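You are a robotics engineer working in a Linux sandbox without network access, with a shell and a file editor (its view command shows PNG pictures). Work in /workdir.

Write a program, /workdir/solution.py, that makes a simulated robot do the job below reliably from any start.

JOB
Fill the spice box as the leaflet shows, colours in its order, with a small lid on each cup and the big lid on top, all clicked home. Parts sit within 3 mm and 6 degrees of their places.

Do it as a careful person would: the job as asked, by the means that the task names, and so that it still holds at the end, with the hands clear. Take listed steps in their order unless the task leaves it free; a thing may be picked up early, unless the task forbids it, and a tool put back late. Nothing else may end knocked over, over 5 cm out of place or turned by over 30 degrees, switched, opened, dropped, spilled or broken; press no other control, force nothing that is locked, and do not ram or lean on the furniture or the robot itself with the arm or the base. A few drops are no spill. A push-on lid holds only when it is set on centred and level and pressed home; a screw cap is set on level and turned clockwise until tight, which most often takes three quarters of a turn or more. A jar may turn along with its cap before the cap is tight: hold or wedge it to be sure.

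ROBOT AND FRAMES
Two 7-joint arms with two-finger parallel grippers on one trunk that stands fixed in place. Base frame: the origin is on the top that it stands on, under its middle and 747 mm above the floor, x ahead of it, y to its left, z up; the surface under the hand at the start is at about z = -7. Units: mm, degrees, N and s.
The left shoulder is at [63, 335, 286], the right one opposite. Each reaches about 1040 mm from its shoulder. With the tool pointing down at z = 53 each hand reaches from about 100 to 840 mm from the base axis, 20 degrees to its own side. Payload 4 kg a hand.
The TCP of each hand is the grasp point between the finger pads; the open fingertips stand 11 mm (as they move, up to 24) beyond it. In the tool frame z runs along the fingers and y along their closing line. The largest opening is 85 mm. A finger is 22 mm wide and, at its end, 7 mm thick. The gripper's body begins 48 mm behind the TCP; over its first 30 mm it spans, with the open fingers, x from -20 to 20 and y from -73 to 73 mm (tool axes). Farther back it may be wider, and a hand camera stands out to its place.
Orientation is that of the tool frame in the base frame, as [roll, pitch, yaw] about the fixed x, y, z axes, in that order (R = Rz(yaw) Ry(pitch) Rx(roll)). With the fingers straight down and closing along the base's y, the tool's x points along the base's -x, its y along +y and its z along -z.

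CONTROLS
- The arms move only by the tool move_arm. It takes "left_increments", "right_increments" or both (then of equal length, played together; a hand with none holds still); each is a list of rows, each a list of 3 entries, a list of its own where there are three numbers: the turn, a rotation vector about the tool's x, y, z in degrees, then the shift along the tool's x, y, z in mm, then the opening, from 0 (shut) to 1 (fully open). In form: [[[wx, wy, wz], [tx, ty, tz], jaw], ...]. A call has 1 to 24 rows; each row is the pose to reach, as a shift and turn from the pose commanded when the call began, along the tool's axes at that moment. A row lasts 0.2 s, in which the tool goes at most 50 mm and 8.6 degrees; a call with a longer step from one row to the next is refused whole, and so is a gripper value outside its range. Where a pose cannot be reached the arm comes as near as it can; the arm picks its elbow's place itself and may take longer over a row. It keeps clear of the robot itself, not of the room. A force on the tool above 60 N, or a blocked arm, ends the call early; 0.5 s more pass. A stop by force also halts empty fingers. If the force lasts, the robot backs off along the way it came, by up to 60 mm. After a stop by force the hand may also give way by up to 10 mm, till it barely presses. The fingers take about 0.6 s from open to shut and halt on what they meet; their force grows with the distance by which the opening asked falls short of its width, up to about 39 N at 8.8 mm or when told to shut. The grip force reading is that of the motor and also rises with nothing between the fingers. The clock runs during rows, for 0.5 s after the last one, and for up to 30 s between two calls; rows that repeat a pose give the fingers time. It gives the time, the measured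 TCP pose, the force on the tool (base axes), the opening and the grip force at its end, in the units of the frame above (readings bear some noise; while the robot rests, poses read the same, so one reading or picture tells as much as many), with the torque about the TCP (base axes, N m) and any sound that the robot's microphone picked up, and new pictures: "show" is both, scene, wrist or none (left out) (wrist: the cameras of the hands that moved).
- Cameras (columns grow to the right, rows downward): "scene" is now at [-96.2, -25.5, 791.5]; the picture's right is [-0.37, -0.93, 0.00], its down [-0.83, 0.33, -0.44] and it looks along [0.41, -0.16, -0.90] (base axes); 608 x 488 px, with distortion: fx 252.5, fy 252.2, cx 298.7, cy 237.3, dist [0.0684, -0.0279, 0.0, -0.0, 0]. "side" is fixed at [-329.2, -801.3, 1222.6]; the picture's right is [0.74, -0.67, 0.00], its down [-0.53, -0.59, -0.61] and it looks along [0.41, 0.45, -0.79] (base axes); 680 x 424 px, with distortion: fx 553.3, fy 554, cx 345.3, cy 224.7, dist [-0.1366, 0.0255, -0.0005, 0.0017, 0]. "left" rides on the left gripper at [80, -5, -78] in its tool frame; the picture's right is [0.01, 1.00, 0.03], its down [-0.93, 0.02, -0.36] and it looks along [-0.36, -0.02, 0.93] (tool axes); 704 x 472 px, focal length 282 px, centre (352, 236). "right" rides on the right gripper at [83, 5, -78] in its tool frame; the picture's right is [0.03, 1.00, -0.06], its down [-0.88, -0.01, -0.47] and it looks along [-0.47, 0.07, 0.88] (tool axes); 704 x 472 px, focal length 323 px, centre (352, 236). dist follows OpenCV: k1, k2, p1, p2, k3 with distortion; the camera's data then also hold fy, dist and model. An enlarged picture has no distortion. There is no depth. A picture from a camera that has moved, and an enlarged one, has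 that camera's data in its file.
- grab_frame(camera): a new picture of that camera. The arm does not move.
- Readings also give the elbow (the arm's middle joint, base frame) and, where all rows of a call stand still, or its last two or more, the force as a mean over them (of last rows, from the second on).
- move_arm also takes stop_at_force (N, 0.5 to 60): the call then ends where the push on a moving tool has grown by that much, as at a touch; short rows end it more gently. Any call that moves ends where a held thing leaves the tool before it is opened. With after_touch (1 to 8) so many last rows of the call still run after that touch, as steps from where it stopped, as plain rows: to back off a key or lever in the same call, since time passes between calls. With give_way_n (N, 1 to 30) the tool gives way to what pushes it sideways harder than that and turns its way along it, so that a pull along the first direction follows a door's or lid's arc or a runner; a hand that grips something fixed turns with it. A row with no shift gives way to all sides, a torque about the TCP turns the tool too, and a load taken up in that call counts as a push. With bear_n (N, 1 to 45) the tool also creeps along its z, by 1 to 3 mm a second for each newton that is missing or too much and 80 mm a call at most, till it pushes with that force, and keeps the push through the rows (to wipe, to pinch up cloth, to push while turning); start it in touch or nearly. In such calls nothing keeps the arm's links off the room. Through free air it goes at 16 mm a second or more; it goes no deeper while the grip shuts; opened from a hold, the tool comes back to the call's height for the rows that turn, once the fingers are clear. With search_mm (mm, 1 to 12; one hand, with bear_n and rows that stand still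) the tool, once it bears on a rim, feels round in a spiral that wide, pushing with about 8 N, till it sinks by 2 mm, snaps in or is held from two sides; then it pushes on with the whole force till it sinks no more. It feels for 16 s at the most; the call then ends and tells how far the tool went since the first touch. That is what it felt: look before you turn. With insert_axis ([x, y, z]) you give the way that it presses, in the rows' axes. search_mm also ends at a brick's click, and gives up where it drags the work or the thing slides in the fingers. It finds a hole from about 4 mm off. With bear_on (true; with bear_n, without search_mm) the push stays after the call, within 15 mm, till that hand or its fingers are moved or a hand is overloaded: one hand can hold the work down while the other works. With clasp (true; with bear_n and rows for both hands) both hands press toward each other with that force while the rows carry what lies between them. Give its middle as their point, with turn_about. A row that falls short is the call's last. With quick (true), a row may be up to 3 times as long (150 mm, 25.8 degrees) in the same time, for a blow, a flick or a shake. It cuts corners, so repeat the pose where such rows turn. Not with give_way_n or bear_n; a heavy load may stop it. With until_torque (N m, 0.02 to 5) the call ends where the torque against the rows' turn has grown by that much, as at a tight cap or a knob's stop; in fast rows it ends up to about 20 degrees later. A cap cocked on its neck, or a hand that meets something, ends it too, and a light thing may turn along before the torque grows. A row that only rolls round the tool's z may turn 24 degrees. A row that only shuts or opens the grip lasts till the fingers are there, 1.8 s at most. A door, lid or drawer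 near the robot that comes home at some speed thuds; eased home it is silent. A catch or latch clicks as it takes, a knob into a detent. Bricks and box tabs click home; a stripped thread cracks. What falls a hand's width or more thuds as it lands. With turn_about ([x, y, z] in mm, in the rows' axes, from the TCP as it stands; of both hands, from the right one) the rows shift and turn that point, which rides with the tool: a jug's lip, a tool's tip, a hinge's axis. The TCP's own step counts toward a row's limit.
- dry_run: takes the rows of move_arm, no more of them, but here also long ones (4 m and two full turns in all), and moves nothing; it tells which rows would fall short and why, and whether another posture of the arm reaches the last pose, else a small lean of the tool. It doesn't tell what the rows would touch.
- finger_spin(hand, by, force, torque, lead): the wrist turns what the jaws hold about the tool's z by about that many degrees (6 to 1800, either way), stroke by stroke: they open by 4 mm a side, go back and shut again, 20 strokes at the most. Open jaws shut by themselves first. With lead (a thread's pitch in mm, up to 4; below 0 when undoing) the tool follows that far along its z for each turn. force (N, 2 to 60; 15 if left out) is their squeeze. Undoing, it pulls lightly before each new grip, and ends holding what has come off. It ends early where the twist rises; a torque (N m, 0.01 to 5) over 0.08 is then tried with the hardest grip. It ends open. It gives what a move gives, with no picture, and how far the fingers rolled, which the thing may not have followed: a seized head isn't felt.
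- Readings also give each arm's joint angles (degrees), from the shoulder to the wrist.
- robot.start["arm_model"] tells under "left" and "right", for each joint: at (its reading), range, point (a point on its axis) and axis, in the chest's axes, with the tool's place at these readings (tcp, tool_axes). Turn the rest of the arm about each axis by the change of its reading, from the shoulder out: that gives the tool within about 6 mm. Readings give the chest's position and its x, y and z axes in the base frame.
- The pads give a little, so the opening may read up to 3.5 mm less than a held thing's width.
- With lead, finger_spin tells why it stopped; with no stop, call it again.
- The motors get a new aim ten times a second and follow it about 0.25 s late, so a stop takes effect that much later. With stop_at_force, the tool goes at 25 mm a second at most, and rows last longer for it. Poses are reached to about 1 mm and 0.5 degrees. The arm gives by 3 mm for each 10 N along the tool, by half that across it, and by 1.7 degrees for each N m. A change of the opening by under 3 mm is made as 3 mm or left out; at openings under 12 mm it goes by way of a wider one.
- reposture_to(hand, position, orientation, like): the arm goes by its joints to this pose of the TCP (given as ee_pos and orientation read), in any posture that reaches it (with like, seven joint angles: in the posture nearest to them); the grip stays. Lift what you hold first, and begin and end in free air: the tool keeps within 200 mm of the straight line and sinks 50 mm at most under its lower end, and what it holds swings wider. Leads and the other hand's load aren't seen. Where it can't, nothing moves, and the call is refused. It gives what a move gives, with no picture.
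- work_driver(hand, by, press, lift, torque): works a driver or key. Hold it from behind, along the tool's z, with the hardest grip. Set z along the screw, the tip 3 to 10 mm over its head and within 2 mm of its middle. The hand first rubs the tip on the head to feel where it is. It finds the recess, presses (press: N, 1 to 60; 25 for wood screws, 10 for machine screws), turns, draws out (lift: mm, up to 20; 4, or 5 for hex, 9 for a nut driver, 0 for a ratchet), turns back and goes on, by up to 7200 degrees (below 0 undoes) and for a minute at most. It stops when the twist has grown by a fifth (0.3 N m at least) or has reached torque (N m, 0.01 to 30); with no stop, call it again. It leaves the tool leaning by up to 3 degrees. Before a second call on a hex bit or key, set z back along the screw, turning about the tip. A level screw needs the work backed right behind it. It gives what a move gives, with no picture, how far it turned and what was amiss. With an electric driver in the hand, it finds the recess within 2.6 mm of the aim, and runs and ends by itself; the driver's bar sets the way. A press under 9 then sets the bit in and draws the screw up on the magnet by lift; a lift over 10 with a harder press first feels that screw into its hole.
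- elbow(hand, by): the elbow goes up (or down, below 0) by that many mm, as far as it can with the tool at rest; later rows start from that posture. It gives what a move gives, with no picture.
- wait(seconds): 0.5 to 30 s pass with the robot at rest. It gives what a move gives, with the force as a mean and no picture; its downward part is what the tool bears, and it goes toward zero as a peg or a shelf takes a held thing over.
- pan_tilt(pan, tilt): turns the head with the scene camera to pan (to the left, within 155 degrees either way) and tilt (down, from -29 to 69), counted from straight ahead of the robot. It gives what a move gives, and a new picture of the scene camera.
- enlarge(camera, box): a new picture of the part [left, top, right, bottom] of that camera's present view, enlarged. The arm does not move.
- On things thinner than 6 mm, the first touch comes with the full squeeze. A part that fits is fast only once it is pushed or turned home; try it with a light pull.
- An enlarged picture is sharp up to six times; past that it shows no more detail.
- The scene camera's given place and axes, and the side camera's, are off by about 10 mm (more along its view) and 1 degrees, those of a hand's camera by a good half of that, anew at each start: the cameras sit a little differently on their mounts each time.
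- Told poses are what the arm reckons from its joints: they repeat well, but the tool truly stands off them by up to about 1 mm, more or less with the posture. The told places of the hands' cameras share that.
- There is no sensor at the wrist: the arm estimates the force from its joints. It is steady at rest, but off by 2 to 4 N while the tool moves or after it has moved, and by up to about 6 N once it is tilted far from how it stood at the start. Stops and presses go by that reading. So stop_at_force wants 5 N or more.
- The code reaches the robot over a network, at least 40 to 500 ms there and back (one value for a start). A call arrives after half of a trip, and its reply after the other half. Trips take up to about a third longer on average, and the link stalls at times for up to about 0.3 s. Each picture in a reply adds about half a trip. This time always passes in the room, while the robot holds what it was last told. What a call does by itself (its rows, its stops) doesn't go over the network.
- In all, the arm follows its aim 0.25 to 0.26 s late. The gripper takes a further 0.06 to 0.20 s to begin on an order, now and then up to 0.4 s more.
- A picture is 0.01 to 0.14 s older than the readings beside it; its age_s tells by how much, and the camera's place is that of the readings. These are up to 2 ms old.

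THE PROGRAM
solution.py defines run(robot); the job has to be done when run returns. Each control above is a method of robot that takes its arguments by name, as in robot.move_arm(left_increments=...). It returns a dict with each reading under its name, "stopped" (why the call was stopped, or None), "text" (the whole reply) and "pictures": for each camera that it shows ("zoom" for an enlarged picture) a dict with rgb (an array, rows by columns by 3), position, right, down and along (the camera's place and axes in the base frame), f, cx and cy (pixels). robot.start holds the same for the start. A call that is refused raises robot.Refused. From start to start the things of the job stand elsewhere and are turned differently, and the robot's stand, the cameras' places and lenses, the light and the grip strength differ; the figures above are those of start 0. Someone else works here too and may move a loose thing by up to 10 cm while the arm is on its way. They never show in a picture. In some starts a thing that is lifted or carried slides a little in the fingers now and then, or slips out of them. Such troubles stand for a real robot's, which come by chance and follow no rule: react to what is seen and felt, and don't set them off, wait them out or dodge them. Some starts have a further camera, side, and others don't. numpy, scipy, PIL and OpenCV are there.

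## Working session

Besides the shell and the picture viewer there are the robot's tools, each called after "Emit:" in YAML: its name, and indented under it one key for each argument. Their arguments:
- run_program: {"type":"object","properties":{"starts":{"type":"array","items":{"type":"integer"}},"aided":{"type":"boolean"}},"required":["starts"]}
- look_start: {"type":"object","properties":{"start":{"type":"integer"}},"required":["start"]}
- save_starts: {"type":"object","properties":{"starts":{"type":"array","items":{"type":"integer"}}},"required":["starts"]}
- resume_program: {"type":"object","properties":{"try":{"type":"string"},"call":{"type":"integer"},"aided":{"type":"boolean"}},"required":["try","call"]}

Start 0 reads:
time_s: 0.0
left_ee_pos: [543.3, -13.4, 313.1]
left_orientation: [180.0, 0.0, -179.9]
left_contact_force: [0.0, 0.0, 0.0]
left_moment: [0.0, 0.0, 0.0]
left_grip_width: 85.1
left_gripper_force: 0.1
left_joint angles: [32.9, 41.9, -6.5, 44.2, 4.4, 94.1, 142.5]
left_elbow: [297.9, 181.8, 599.9]
right_ee_pos: [399.9, -582.3, 348.4]
right_orientation: [-180.0, 0.0, -180.0]
right_contact_force: [0.0, 0.0, 0.0]
right_moment: [0.0, 0.0, 0.0]
right_grip_width: 85.1
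right_gripper_force: 0.0
right_joint angles: [-21.3, 15.4, 21.1, 81.5, -5.5, 84.1, -137.7]
right_elbow: [164.0, -376.9, 690.9]
chest position: [0.0, 0.0, 285.9]
chest axes: [[1.0, 0.0, 0.0], [0.0, 1.0, 0.0], [0.0, 0.0, 1.0]]
head pan, tilt: [-21.8, 63.8]
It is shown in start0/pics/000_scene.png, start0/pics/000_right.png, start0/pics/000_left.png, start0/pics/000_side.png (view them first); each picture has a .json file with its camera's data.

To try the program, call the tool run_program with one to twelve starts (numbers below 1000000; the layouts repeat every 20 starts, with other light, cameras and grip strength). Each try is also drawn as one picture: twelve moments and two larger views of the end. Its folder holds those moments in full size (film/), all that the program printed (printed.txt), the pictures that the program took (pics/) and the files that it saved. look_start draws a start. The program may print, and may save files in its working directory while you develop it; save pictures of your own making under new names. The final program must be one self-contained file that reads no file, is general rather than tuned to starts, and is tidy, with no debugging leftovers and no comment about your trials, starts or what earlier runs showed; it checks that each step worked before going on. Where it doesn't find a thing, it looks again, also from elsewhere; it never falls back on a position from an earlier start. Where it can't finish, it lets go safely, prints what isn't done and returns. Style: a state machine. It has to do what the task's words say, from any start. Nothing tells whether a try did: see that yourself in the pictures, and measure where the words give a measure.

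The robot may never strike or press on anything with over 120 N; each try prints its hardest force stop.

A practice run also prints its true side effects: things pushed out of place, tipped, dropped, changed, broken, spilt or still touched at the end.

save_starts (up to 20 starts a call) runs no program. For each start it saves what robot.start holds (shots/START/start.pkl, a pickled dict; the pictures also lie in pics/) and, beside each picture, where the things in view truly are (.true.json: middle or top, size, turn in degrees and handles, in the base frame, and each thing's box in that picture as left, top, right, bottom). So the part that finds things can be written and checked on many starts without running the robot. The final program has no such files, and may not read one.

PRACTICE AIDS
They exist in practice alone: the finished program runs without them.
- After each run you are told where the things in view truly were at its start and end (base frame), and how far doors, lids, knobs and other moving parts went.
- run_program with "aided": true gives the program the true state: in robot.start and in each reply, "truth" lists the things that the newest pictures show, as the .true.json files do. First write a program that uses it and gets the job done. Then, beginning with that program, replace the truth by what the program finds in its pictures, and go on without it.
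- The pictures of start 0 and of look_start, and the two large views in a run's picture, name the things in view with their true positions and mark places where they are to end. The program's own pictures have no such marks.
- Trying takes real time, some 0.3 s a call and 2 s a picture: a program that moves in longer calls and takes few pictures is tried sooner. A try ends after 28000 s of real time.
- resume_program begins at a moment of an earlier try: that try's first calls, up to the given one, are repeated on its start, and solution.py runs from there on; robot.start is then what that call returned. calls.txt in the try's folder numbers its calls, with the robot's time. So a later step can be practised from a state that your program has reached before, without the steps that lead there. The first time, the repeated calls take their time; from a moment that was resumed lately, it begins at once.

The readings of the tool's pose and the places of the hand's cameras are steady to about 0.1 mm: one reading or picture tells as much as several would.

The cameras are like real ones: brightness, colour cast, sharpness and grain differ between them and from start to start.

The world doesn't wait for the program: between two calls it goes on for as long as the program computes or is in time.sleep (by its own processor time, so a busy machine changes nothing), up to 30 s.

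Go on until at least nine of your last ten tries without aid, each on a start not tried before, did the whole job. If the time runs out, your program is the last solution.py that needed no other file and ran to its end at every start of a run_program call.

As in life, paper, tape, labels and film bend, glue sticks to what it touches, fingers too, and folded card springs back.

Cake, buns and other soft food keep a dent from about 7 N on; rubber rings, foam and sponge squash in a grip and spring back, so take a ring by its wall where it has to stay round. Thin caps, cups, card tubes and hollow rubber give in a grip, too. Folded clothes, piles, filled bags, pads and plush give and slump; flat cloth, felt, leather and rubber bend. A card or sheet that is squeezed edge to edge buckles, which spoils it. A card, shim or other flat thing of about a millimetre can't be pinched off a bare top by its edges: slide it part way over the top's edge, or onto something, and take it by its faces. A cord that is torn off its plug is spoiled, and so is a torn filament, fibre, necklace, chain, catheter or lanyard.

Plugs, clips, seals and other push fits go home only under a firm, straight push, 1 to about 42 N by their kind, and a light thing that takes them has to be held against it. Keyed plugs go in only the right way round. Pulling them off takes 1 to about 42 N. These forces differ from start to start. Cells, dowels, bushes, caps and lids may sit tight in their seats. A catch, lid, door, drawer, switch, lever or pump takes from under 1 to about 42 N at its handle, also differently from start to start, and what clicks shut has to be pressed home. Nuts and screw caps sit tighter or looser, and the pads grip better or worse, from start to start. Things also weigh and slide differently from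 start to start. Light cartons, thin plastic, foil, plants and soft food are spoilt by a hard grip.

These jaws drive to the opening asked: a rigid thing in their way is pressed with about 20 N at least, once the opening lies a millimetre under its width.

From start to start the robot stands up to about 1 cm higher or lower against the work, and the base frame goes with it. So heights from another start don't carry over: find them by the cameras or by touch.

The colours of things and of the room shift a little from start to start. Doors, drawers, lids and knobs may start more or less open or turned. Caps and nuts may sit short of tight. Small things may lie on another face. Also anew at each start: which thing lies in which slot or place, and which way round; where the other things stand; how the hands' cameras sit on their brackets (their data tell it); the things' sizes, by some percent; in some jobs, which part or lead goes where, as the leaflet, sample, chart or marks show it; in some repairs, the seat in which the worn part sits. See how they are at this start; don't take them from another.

```bash
cd /workdir; ls -laR . | head -50; cat start0/pics/*.json; nproc; free -g; python3 -c "import cv2, numpy, scipy; print(cv2.__version__, numpy.__version__, scipy.__version__)"; pip list 2>/dev/null
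```

```text
.:
total 16
drwxr-xr-x  4 agent agent 4096 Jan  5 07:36 .
drwxr-xr-x 22 root  root  4096 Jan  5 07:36 ..
drwxr-xr-x  2 agent agent 4096 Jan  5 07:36 pics
drwxr-xr-x  3 agent agent 4096 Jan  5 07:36 start0

./pics:
total 8
drwxr-xr-x 2 agent agent 4096 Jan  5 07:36 .
drwxr-xr-x 4 agent agent 4096 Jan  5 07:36 ..

./start0:
total 12
drwxr-xr-x 3 agent agent 4096 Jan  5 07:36 .
drwxr-xr-x 4 agent agent 4096 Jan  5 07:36 ..
drwxr-xr-x 2 agent agent 4096 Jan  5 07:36 pics

./start0/pics:
total 1764
drwxr-xr-x 2 agent agent   4096 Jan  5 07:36 .
drwxr-xr-x 3 agent agent   4096 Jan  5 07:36 ..
-rw-r--r-- 1 agent agent    196 Jan  1  1970 000_left.json
-rw-r--r-- 1 agent agent 455273 Jan  1  1970 000_left.png
-rw-r--r-- 1 agent agent    196 Jan  1  1970 000_right.json
-rw-r--r-- 1 agent agent 508882 Jan  1  1970 000_right.png
-rw-r--r-- 1 agent agent    267 Jan  1  1970 000_scene.json
-rw-r--r-- 1 agent agent 380385 Jan  1  1970 000_scene.png
-rw-r--r-- 1 agent agent    277 Jan  1  1970 000_side.json
-rw-r--r-- 1 agent agent 427254 Jan  1  1970 000_side.png
{"position": [464.1, -19.1, 390.5], "right": [-0.0159, 0.9994, -0.0311], "down": [0.9316, 0.026, 0.3626], "along": [0.3632, -0.0232, -0.9314], "f": 282.4, "cx": 352.0, "cy": 236.0, "age_s": 0.085}{"position": [317.3, -577.1, 425.9], "right": [-0.0261, 0.9975, 0.0644], "down": [0.8814, -0.0074, 0.4723], "along": [0.4717, 0.0691, -0.8791], "f": 322.9, "cx": 352.0, "cy": 236.0, "age_s": 0.08}{"position": [-96.2, -25.5, 791.5], "right": [-0.3713, -0.9285, 0.0], "down": [-0.8334, 0.3332, -0.441], "along": [0.4094, -0.1637, -0.8975], "f": 252.5, "cx": 298.7, "cy": 237.3, "fy": 252.2, "dist": [0.0684, -0.0279, 0.0, -0.0, 0], "model": "radial", "age_s": 0.08}{"position": [-329.2, -801.3, 1222.6], "right": [0.7395, -0.6731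, 0.0], "down": [-0.5337, -0.5864, -0.6094], "along": [0.4102, 0.4507, -0.7929], "f": 553.3, "cx": 345.3, "cy": 224.7, "fy": 554.0, "dist": [-0.1366, 0.0255, -0.0005, 0.0017, 0], "model": "radial", "age_s": 0.068}2
               total        used        free      shared  buff/cache   available
Mem:               3           0           3           0           0           3
Swap:              0           0           0
4.12.0 2.3.5 1.16.1
```

View /workdir/start0/pics/000_scene.png

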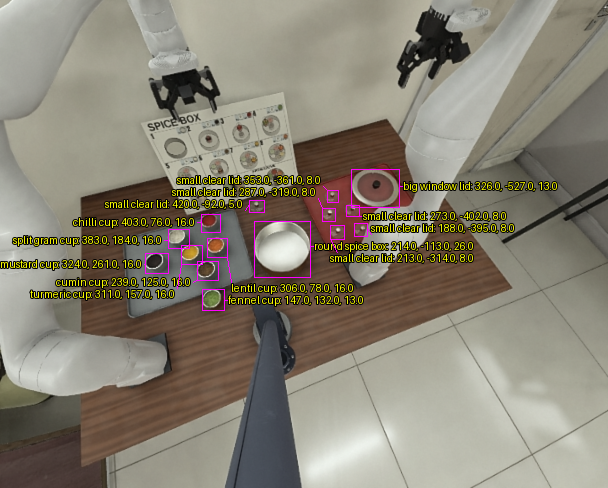

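View /workdir/start0/pics/000_right.png

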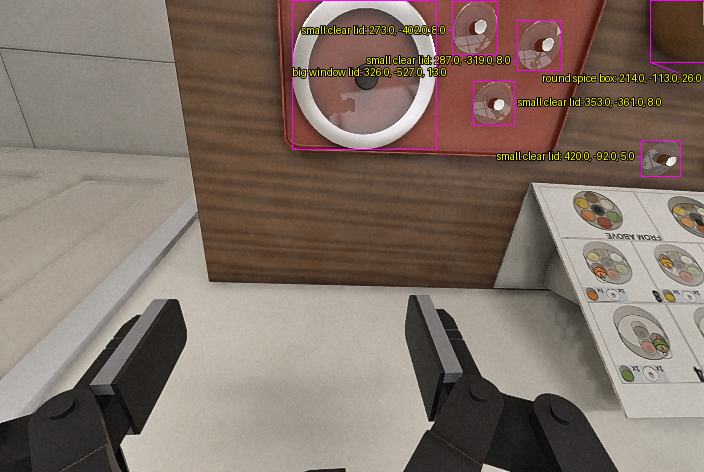

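View /workdir/start0/pics/000_left.png

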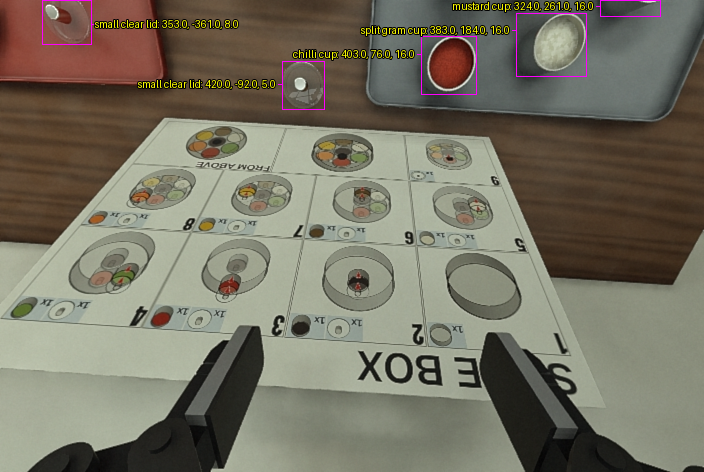

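View /workdir/start0/pics/000_side.png

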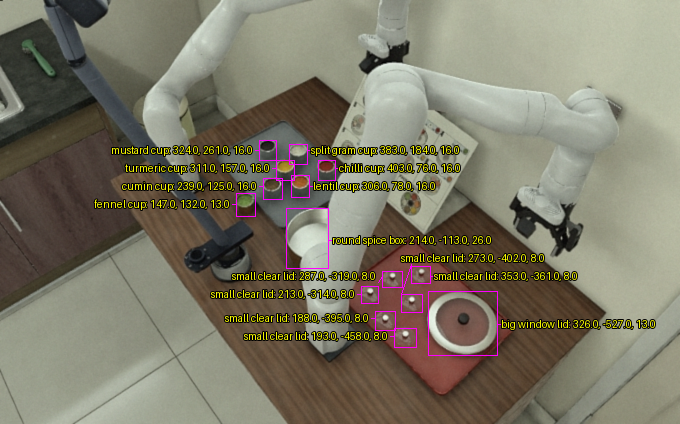

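Emit:
save_starts:
  starts: [0,1,2,3,4,5,6,7,8,9,10,11,12,13,14,15,16,17,18,19]

```text
shots/0: start.pkl, pics/000_scene.true.json, pics/000_right.true.json, pics/000_left.true.json, pics/000_side.true.json
shots/1: start.pkl, pics/000_scene.true.json, pics/000_right.true.json, pics/000_left.true.json, pics/000_side.true.json
shots/2: start.pkl, pics/000_scene.true.json, pics/000_right.true.json, pics/000_left.true.json, pics/000_side.true.json
shots/3: start.pkl, pics/000_scene.true.json, pics/000_right.true.json, pics/000_left.true.json, pics/000_side.true.json
shots/4: start.pkl, pics/000_scene.true.json, pics/000_right.true.json, pics/000_left.true.json, pics/000_side.true.json
shots/5: start.pkl, pics/000_scene.true.json, pics/000_right.true.json, pics/000_left.true.json, pics/000_side.true.json
shots/6: start.pkl, pics/000_scene.true.json, pics/000_right.true.json, pics/000_left.true.json, pics/000_side.true.json
shots/7: start.pkl, pics/000_scene.true.json, pics/000_right.true.json, pics/000_left.true.json, pics/000_side.true.json
shots/8: start.pkl, pics/000_scene.true.json, pics/000_right.true.json, pics/000_left.true.json, pics/000_side.true.json
shots/9: start.pkl, pics/000_scene.true.json, pics/000_right.true.json, pics/000_left.true.json, pics/000_side.true.json
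shots/10: start.pkl, pics/000_scene.true.json, pics/000_right.true.json, pics/000_left.true.json, pics/000_side.true.json
shots/11: start.pkl, pics/000_scene.true.json, pics/000_right.true.json, pics/000_left.true.json, pics/000_side.true.json
shots/12: start.pkl, pics/000_scene.true.json, pics/000_right.true.json, pics/000_left.true.json, pics/000_side.true.json
shots/13: start.pkl, pics/000_scene.true.json, pics/000_right.true.json, pics/000_left.true.json, pics/000_side.true.json
shots/14: start.pkl, pics/000_scene.true.json, pics/000_right.true.json, pics/000_left.true.json, pics/000_side.true.json
shots/15: start.pkl, pics/000_scene.true.json, pics/000_right.true.json, pics/000_left.true.json, pics/000_side.true.json
shots/16: start.pkl, pics/000_scene.true.json, pics/000_right.true.json, pics/000_left.true.json, pics/000_side.true.json
shots/17: start.pkl, pics/000_scene.true.json, pics/000_right.true.json, pics/000_left.true.json, pics/000_side.true.json
shots/18: start.pkl, pics/000_scene.true.json, pics/000_right.true.json, pics/000_left.true.json, pics/000_side.true.json
shots/19: start.pkl, pics/000_scene.true.json, pics/000_right.true.json, pics/000_left.true.json, pics/000_side.true.json
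```

```bash
cd /workdir; ls -R shots/0; cat shots/0/pics/000_scene.true.json; echo; python3 -c "
import pickle
d=pickle.load(open('shots/0/start.pkl','rb'))
for k,v in d.items():
    if k=='pictures':
        for c,p in v.items(): print(c,{a:(b if a!='rgb' else b.shape) for a,b in p.items()})
    else: print(k,v)
"
```

```text
shots/0:
pics
start.pkl

shots/0/pics:
000_left.json
000_left.png
000_left.true.json
000_right.json
000_right.png
000_right.true.json
000_scene.json
000_scene.png
000_scene.true.json
000_side.json
000_side.png
000_side.true.json
{"time_s": 0.0, "things": [{"name": "round spice box", "centre": [214.0, -113.0, 26.0], "size": [172.0, 172.0, 67.0], "yaw": 100.0, "tilt": 0, "foot_top_z": [-7.0, 60.0], "box": [254, 221, 310, 277]}, {"name": "mustard cup", "centre": [324.0, 261.0, 16.0], "size": [52.0, 52.0, 40.0], "yaw": 170.0, "tilt": 0, "foot_top_z": [-4.0, 36.0], "box": [145, 253, 168, 273]}, {"name": "chilli cup", "centre": [403.0, 76.0, 16.0], "size": [52.0, 52.0, 40.0], "yaw": 169.0, "tilt": 0, "foot_top_z": [-4.0, 36.0], "box": [201, 214, 220, 232]}, {"name": "fennel cup", "centre": [147.0, 132.0, 13.0], "size": [52.0, 52.0, 40.0], "yaw": 126.0, "tilt": 0, "foot_top_z": [-7.0, 32.0], "box": [202, 289, 224, 310]}, {"name": "split gram cup", "centre": [383.0, 184.0, 16.0], "size": [52.0, 52.0, 40.0], "yaw": 46.0, "tilt": 0, "foot_top_z": [-4.0, 36.0], "box": [168, 229, 189, 248]}, {"name": "cumin cup", "centre": [239.0, 125.0, 16.0], "size": [52.0, 52.0, 40.0], "yaw": 36.0, "tilt": 0, "foot_top_z": [-4.0, 36.0], "box": [197, 261, 218, 280]}, {"name": "turmeric cup", "centre": [311.0, 157.0, 16.0], "size": [52.0, 52.0, 40.0], "yaw": 103.0, "tilt": 0, "foot_top_z": [-4.0, 36.0], "box": [181, 245, 202, 264]}, {"name": "lentil cup", "centre": [306.0,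 78.0, 16.0], "size": [52.0, 52.0, 40.0], "yaw": -102.0, "tilt": 0, "foot_top_z": [-4.0, 36.0], "box": [207, 238, 227, 257]}, {"name": "small clear lid", "centre": [213.0, -314.0, 8.0], "size": [52.0, 52.0, 24.0], "yaw": 95.0, "tilt": 0, "foot_top_z": [-4.0, 20.0], "box": [330, 225, 344, 239]}, {"name": "small clear lid", "centre": [287.0, -319.0, 8.0], "size": [52.0, 52.0, 24.0], "yaw": -92.0, "tilt": 0, "foot_top_z": [-4.0, 20.0], "box": [322, 208, 335, 221]}, {"name": "small clear lid", "centre": [420.0, -92.0, 5.0], "size": [52.0, 52.0, 24.0], "yaw": 89.0, "tilt": 0, "foot_top_z": [-7.0, 17.0], "box": [249, 200, 264, 212]}, {"name": "small clear lid", "centre": [188.0, -395.0, 8.0], "size": [52.0, 52.0, 24.0], "yaw": -49.0, "tilt": 0, "foot_top_z": [-4.0, 20.0], "box": [354, 223, 367, 236]}, {"name": "small clear lid", "centre": [273.0, -402.0, 8.0], "size": [52.0, 52.0, 24.0], "yaw": 65.0, "tilt": 0, "foot_top_z": [-4.0, 20.0], "box": [346, 205, 359, 216]}, {"name": "small clear lid", "centre": [353.0, -361.0, 8.0], "size": [52.0, 52.0, 24.0], "yaw": -150.0, "tilt": 0, "foot_top_z": [-4.0, 20.0], "box": [327, 190, 338, 202]}, {"name": "small clear lid", "centre": [193.0, -458.0, 8.0], "size": [52.0, 52.0, 24.0], "yaw": -17.0, "tilt": 0, "foot_top_z": [-4.0, 20.0]}, {"name": "big window lid", "centre": [326.0, -527.0, 13.0], "size": [172.0, 172.0, 33.0], "yaw": 109.0, "tilt": 0, "foot_top_z": [-4.0, 29.0], "box": [351, 169, 399, 207]}]}
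stopped None
text time_s: 0.0
left_ee_pos: [543.3, -13.4, 313.1]
left_orientation: [180.0, 0.0, -179.9]
left_contact_force: [0.0, 0.0, 0.0]
left_moment: [0.0, 0.0, 0.0]
left_grip_width: 85.1
left_gripper_force: 0.1
left_joint angles: [32.9, 41.9, -6.5, 44.2, 4.4, 94.1, 142.5]
left_elbow: [297.9, 181.8, 599.9]
right_ee_pos: [399.9, -582.3, 348.4]
right_orientation: [-180.0, 0.0, -180.0]
right_contact_force: [0.0, 0.0, 0.0]
right_moment: [0.0, 0.0, 0.0]
right_grip_width: 85.1
right_gripper_force: 0.0
right_joint angles: [-21.3, 15.4, 21.1, 81.5, -5.5, 84.1, -137.7]
right_elbow: [164.0, -376.9, 690.9]
chest position: [0.0, 0.0, 285.9]
chest axes: [[1.0, 0.0, 0.0], [0.0, 1.0, 0.0], [0.0, 0.0, 1.0]]
head pan, tilt: [-21.8, 63.8]
time_s 0.0
left_ee_pos [543.3, -13.4, 313.1]
left_orientation [180.0, 0.0, -179.9]
left_contact_force [0.0, 0.0, 0.0]
left_moment [0.0, 0.0, 0.0]
left_grip_width 85.1
left_gripper_force 0.1
left_joint angles [32.9, 41.9, -6.5, 44.2, 4.4, 94.1, 142.5]
left_elbow [297.9, 181.8, 599.9]
right_ee_pos [399.9, -582.3, 348.4]
right_orientation [-180.0, 0.0, -180.0]
right_contact_force [0.0, 0.0, 0.0]
right_moment [0.0, 0.0, 0.0]
right_grip_width 85.1
right_gripper_force 0.0
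right_joint angles [-21.3, 15.4, 21.1, 81.5, -5.5, 84.1, -137.7]
right_elbow [164.0, -376.9, 690.9]
chest position [0.0, 0.0, 285.9]
chest axes [[1.0, 0.0, 0.0], [0.0, 1.0, 0.0], [0.0, 0.0, 1.0]]
head pan, tilt [-21.8, 63.8]
scene {'position': array([-96.2, -25.5, 791.5]), 'right': array([-0.3713, -0.9285,  0.    ]), 'down': array([-0.8334,  0.3332, -0.441 ]), 'along': array([ 0.4094, -0.1637, -0.8975]), 'f': 252.5, 'cx': 298.7, 'cy': 237.3, 'fy': 252.2, 'dist': array([ 0.0684, -0.0279,  0.    , -0.    ,  0.    ]), 'model': 'radial', 'age_s': 0.08, 'rgb': (488, 608, 3)}
right {'position': array([ 317.3, -577.1,  425.9]), 'right': array([-0.0261,  0.9975,  0.0644]), 'down': array([ 0.8814, -0.0074,  0.4723]), 'along': array([ 0.4717,  0.0691, -0.8791]), 'f': 322.9, 'cx': 352.0, 'cy': 236.0, 'age_s': 0.08, 'rgb': (472, 704, 3)}
left {'position': array([464.1, -19.1, 390.5]), 'right': array([-0.0159,  0.9994, -0.0311]), 'down': array([0.9316, 0.026 , 0.3626]), 'along': array([ 0.3632, -0.0232, -0.9314]), 'f': 282.4, 'cx': 352.0, 'cy': 236.0, 'age_s': 0.085, 'rgb': (472, 704, 3)}
side {'position': array([-329.2, -801.3, 1222.6]), 'right': array([ 0.7395, -0.6731,  0.    ]), 'down': array([-0.5337, -0.5864, -0.6094]), 'along': array([ 0.4102,  0.4507, -0.7929]), 'f': 553.3, 'cx': 345.3, 'cy': 224.7, 'fy': 554.0, 'dist': array([-0.1366,  0.0255, -0.0005,  0.0017,  0.    ]), 'model': 'radial', 'age_s': 0.068, 'rgb': (424, 680, 3)}
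arm_model {'left': {'at': [32.89, 41.89, -6.51, 44.16, 4.37, 94.12, 142.47], 'range': [[-175.0, 175.0], [-126.0, 126.0], [-175.0, 175.0], [2.0, 145.0], [-175.0, 175.0], [-117.0, 117.0], [-175.0, 175.0]], 'point': [[60.0, 330.0, -128.3], [62.9, 334.5, 0.0], [184.3, 263.6, 156.6], [298.4, 182.3, 313.7], [459.6, 50.9, 329.2], [543.4, -13.5, 336.8], [543.3, -13.6, 169.3]], 'axis': [[0.0, 0.0, -1.0], [0.543, 0.8397, 0.0], [0.5607, -0.3626, 0.7444], [0.6104, 0.7885, -0.0757], [0.792, -0.6062, 0.0718], [0.6078, 0.7941, 0.0003], [0.0002, 0.0002, -1.0]], 'slides': [False, False, False, False, False, False, False], 'tcp': [543.4, -13.5, 27.3], 'tool_axes': [[-1.0, -0.0017, -0.0002], [-0.0017, 1.0, 0.0002], [0.0002, 0.0002, -1.0]]}, 'right': {'at': [-21.33, 15.39, 21.06, 81.53, -5.51, 84.06, -137.73], 'range': [[-175.0, 175.0], [-126.0, 126.0], [-175.0, 175.0], [2.0, 145.0], [-175.0, 175.0], [-117.0, 117.0], [-175.0, 175.0]], 'point': [[60.0, -330.0, -128.3], [58.0, -335.0, 0.0], [107.7, -361.3, 202.9], [164.0, -376.8, 405.1], [321.6, -511.5, 383.0], [399.7, -582.3, 372.1], [399.9, -582.2, 204.7]], 'axis': [[0.0, 0.0, 1.0], [0.3638, 0.9315, 0.0], [-0.2472, 0.0965, -0.9641], [0.6622, 0.7432, -0.0954], [-0.7361, 0.669, 0.103], [0.6726, 0.74, 0.0001], [-0.0005, 0.0003, 1.0]], 'slides': [False, False, False, False, False, False, False], 'tcp': [400.0, -582.2, 62.6], 'tool_axes': [[-1.0, -0.0001, -0.0005], [-0.0001, 1.0, -0.0003], [0.0005, -0.0003, -1.0]]}}
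```

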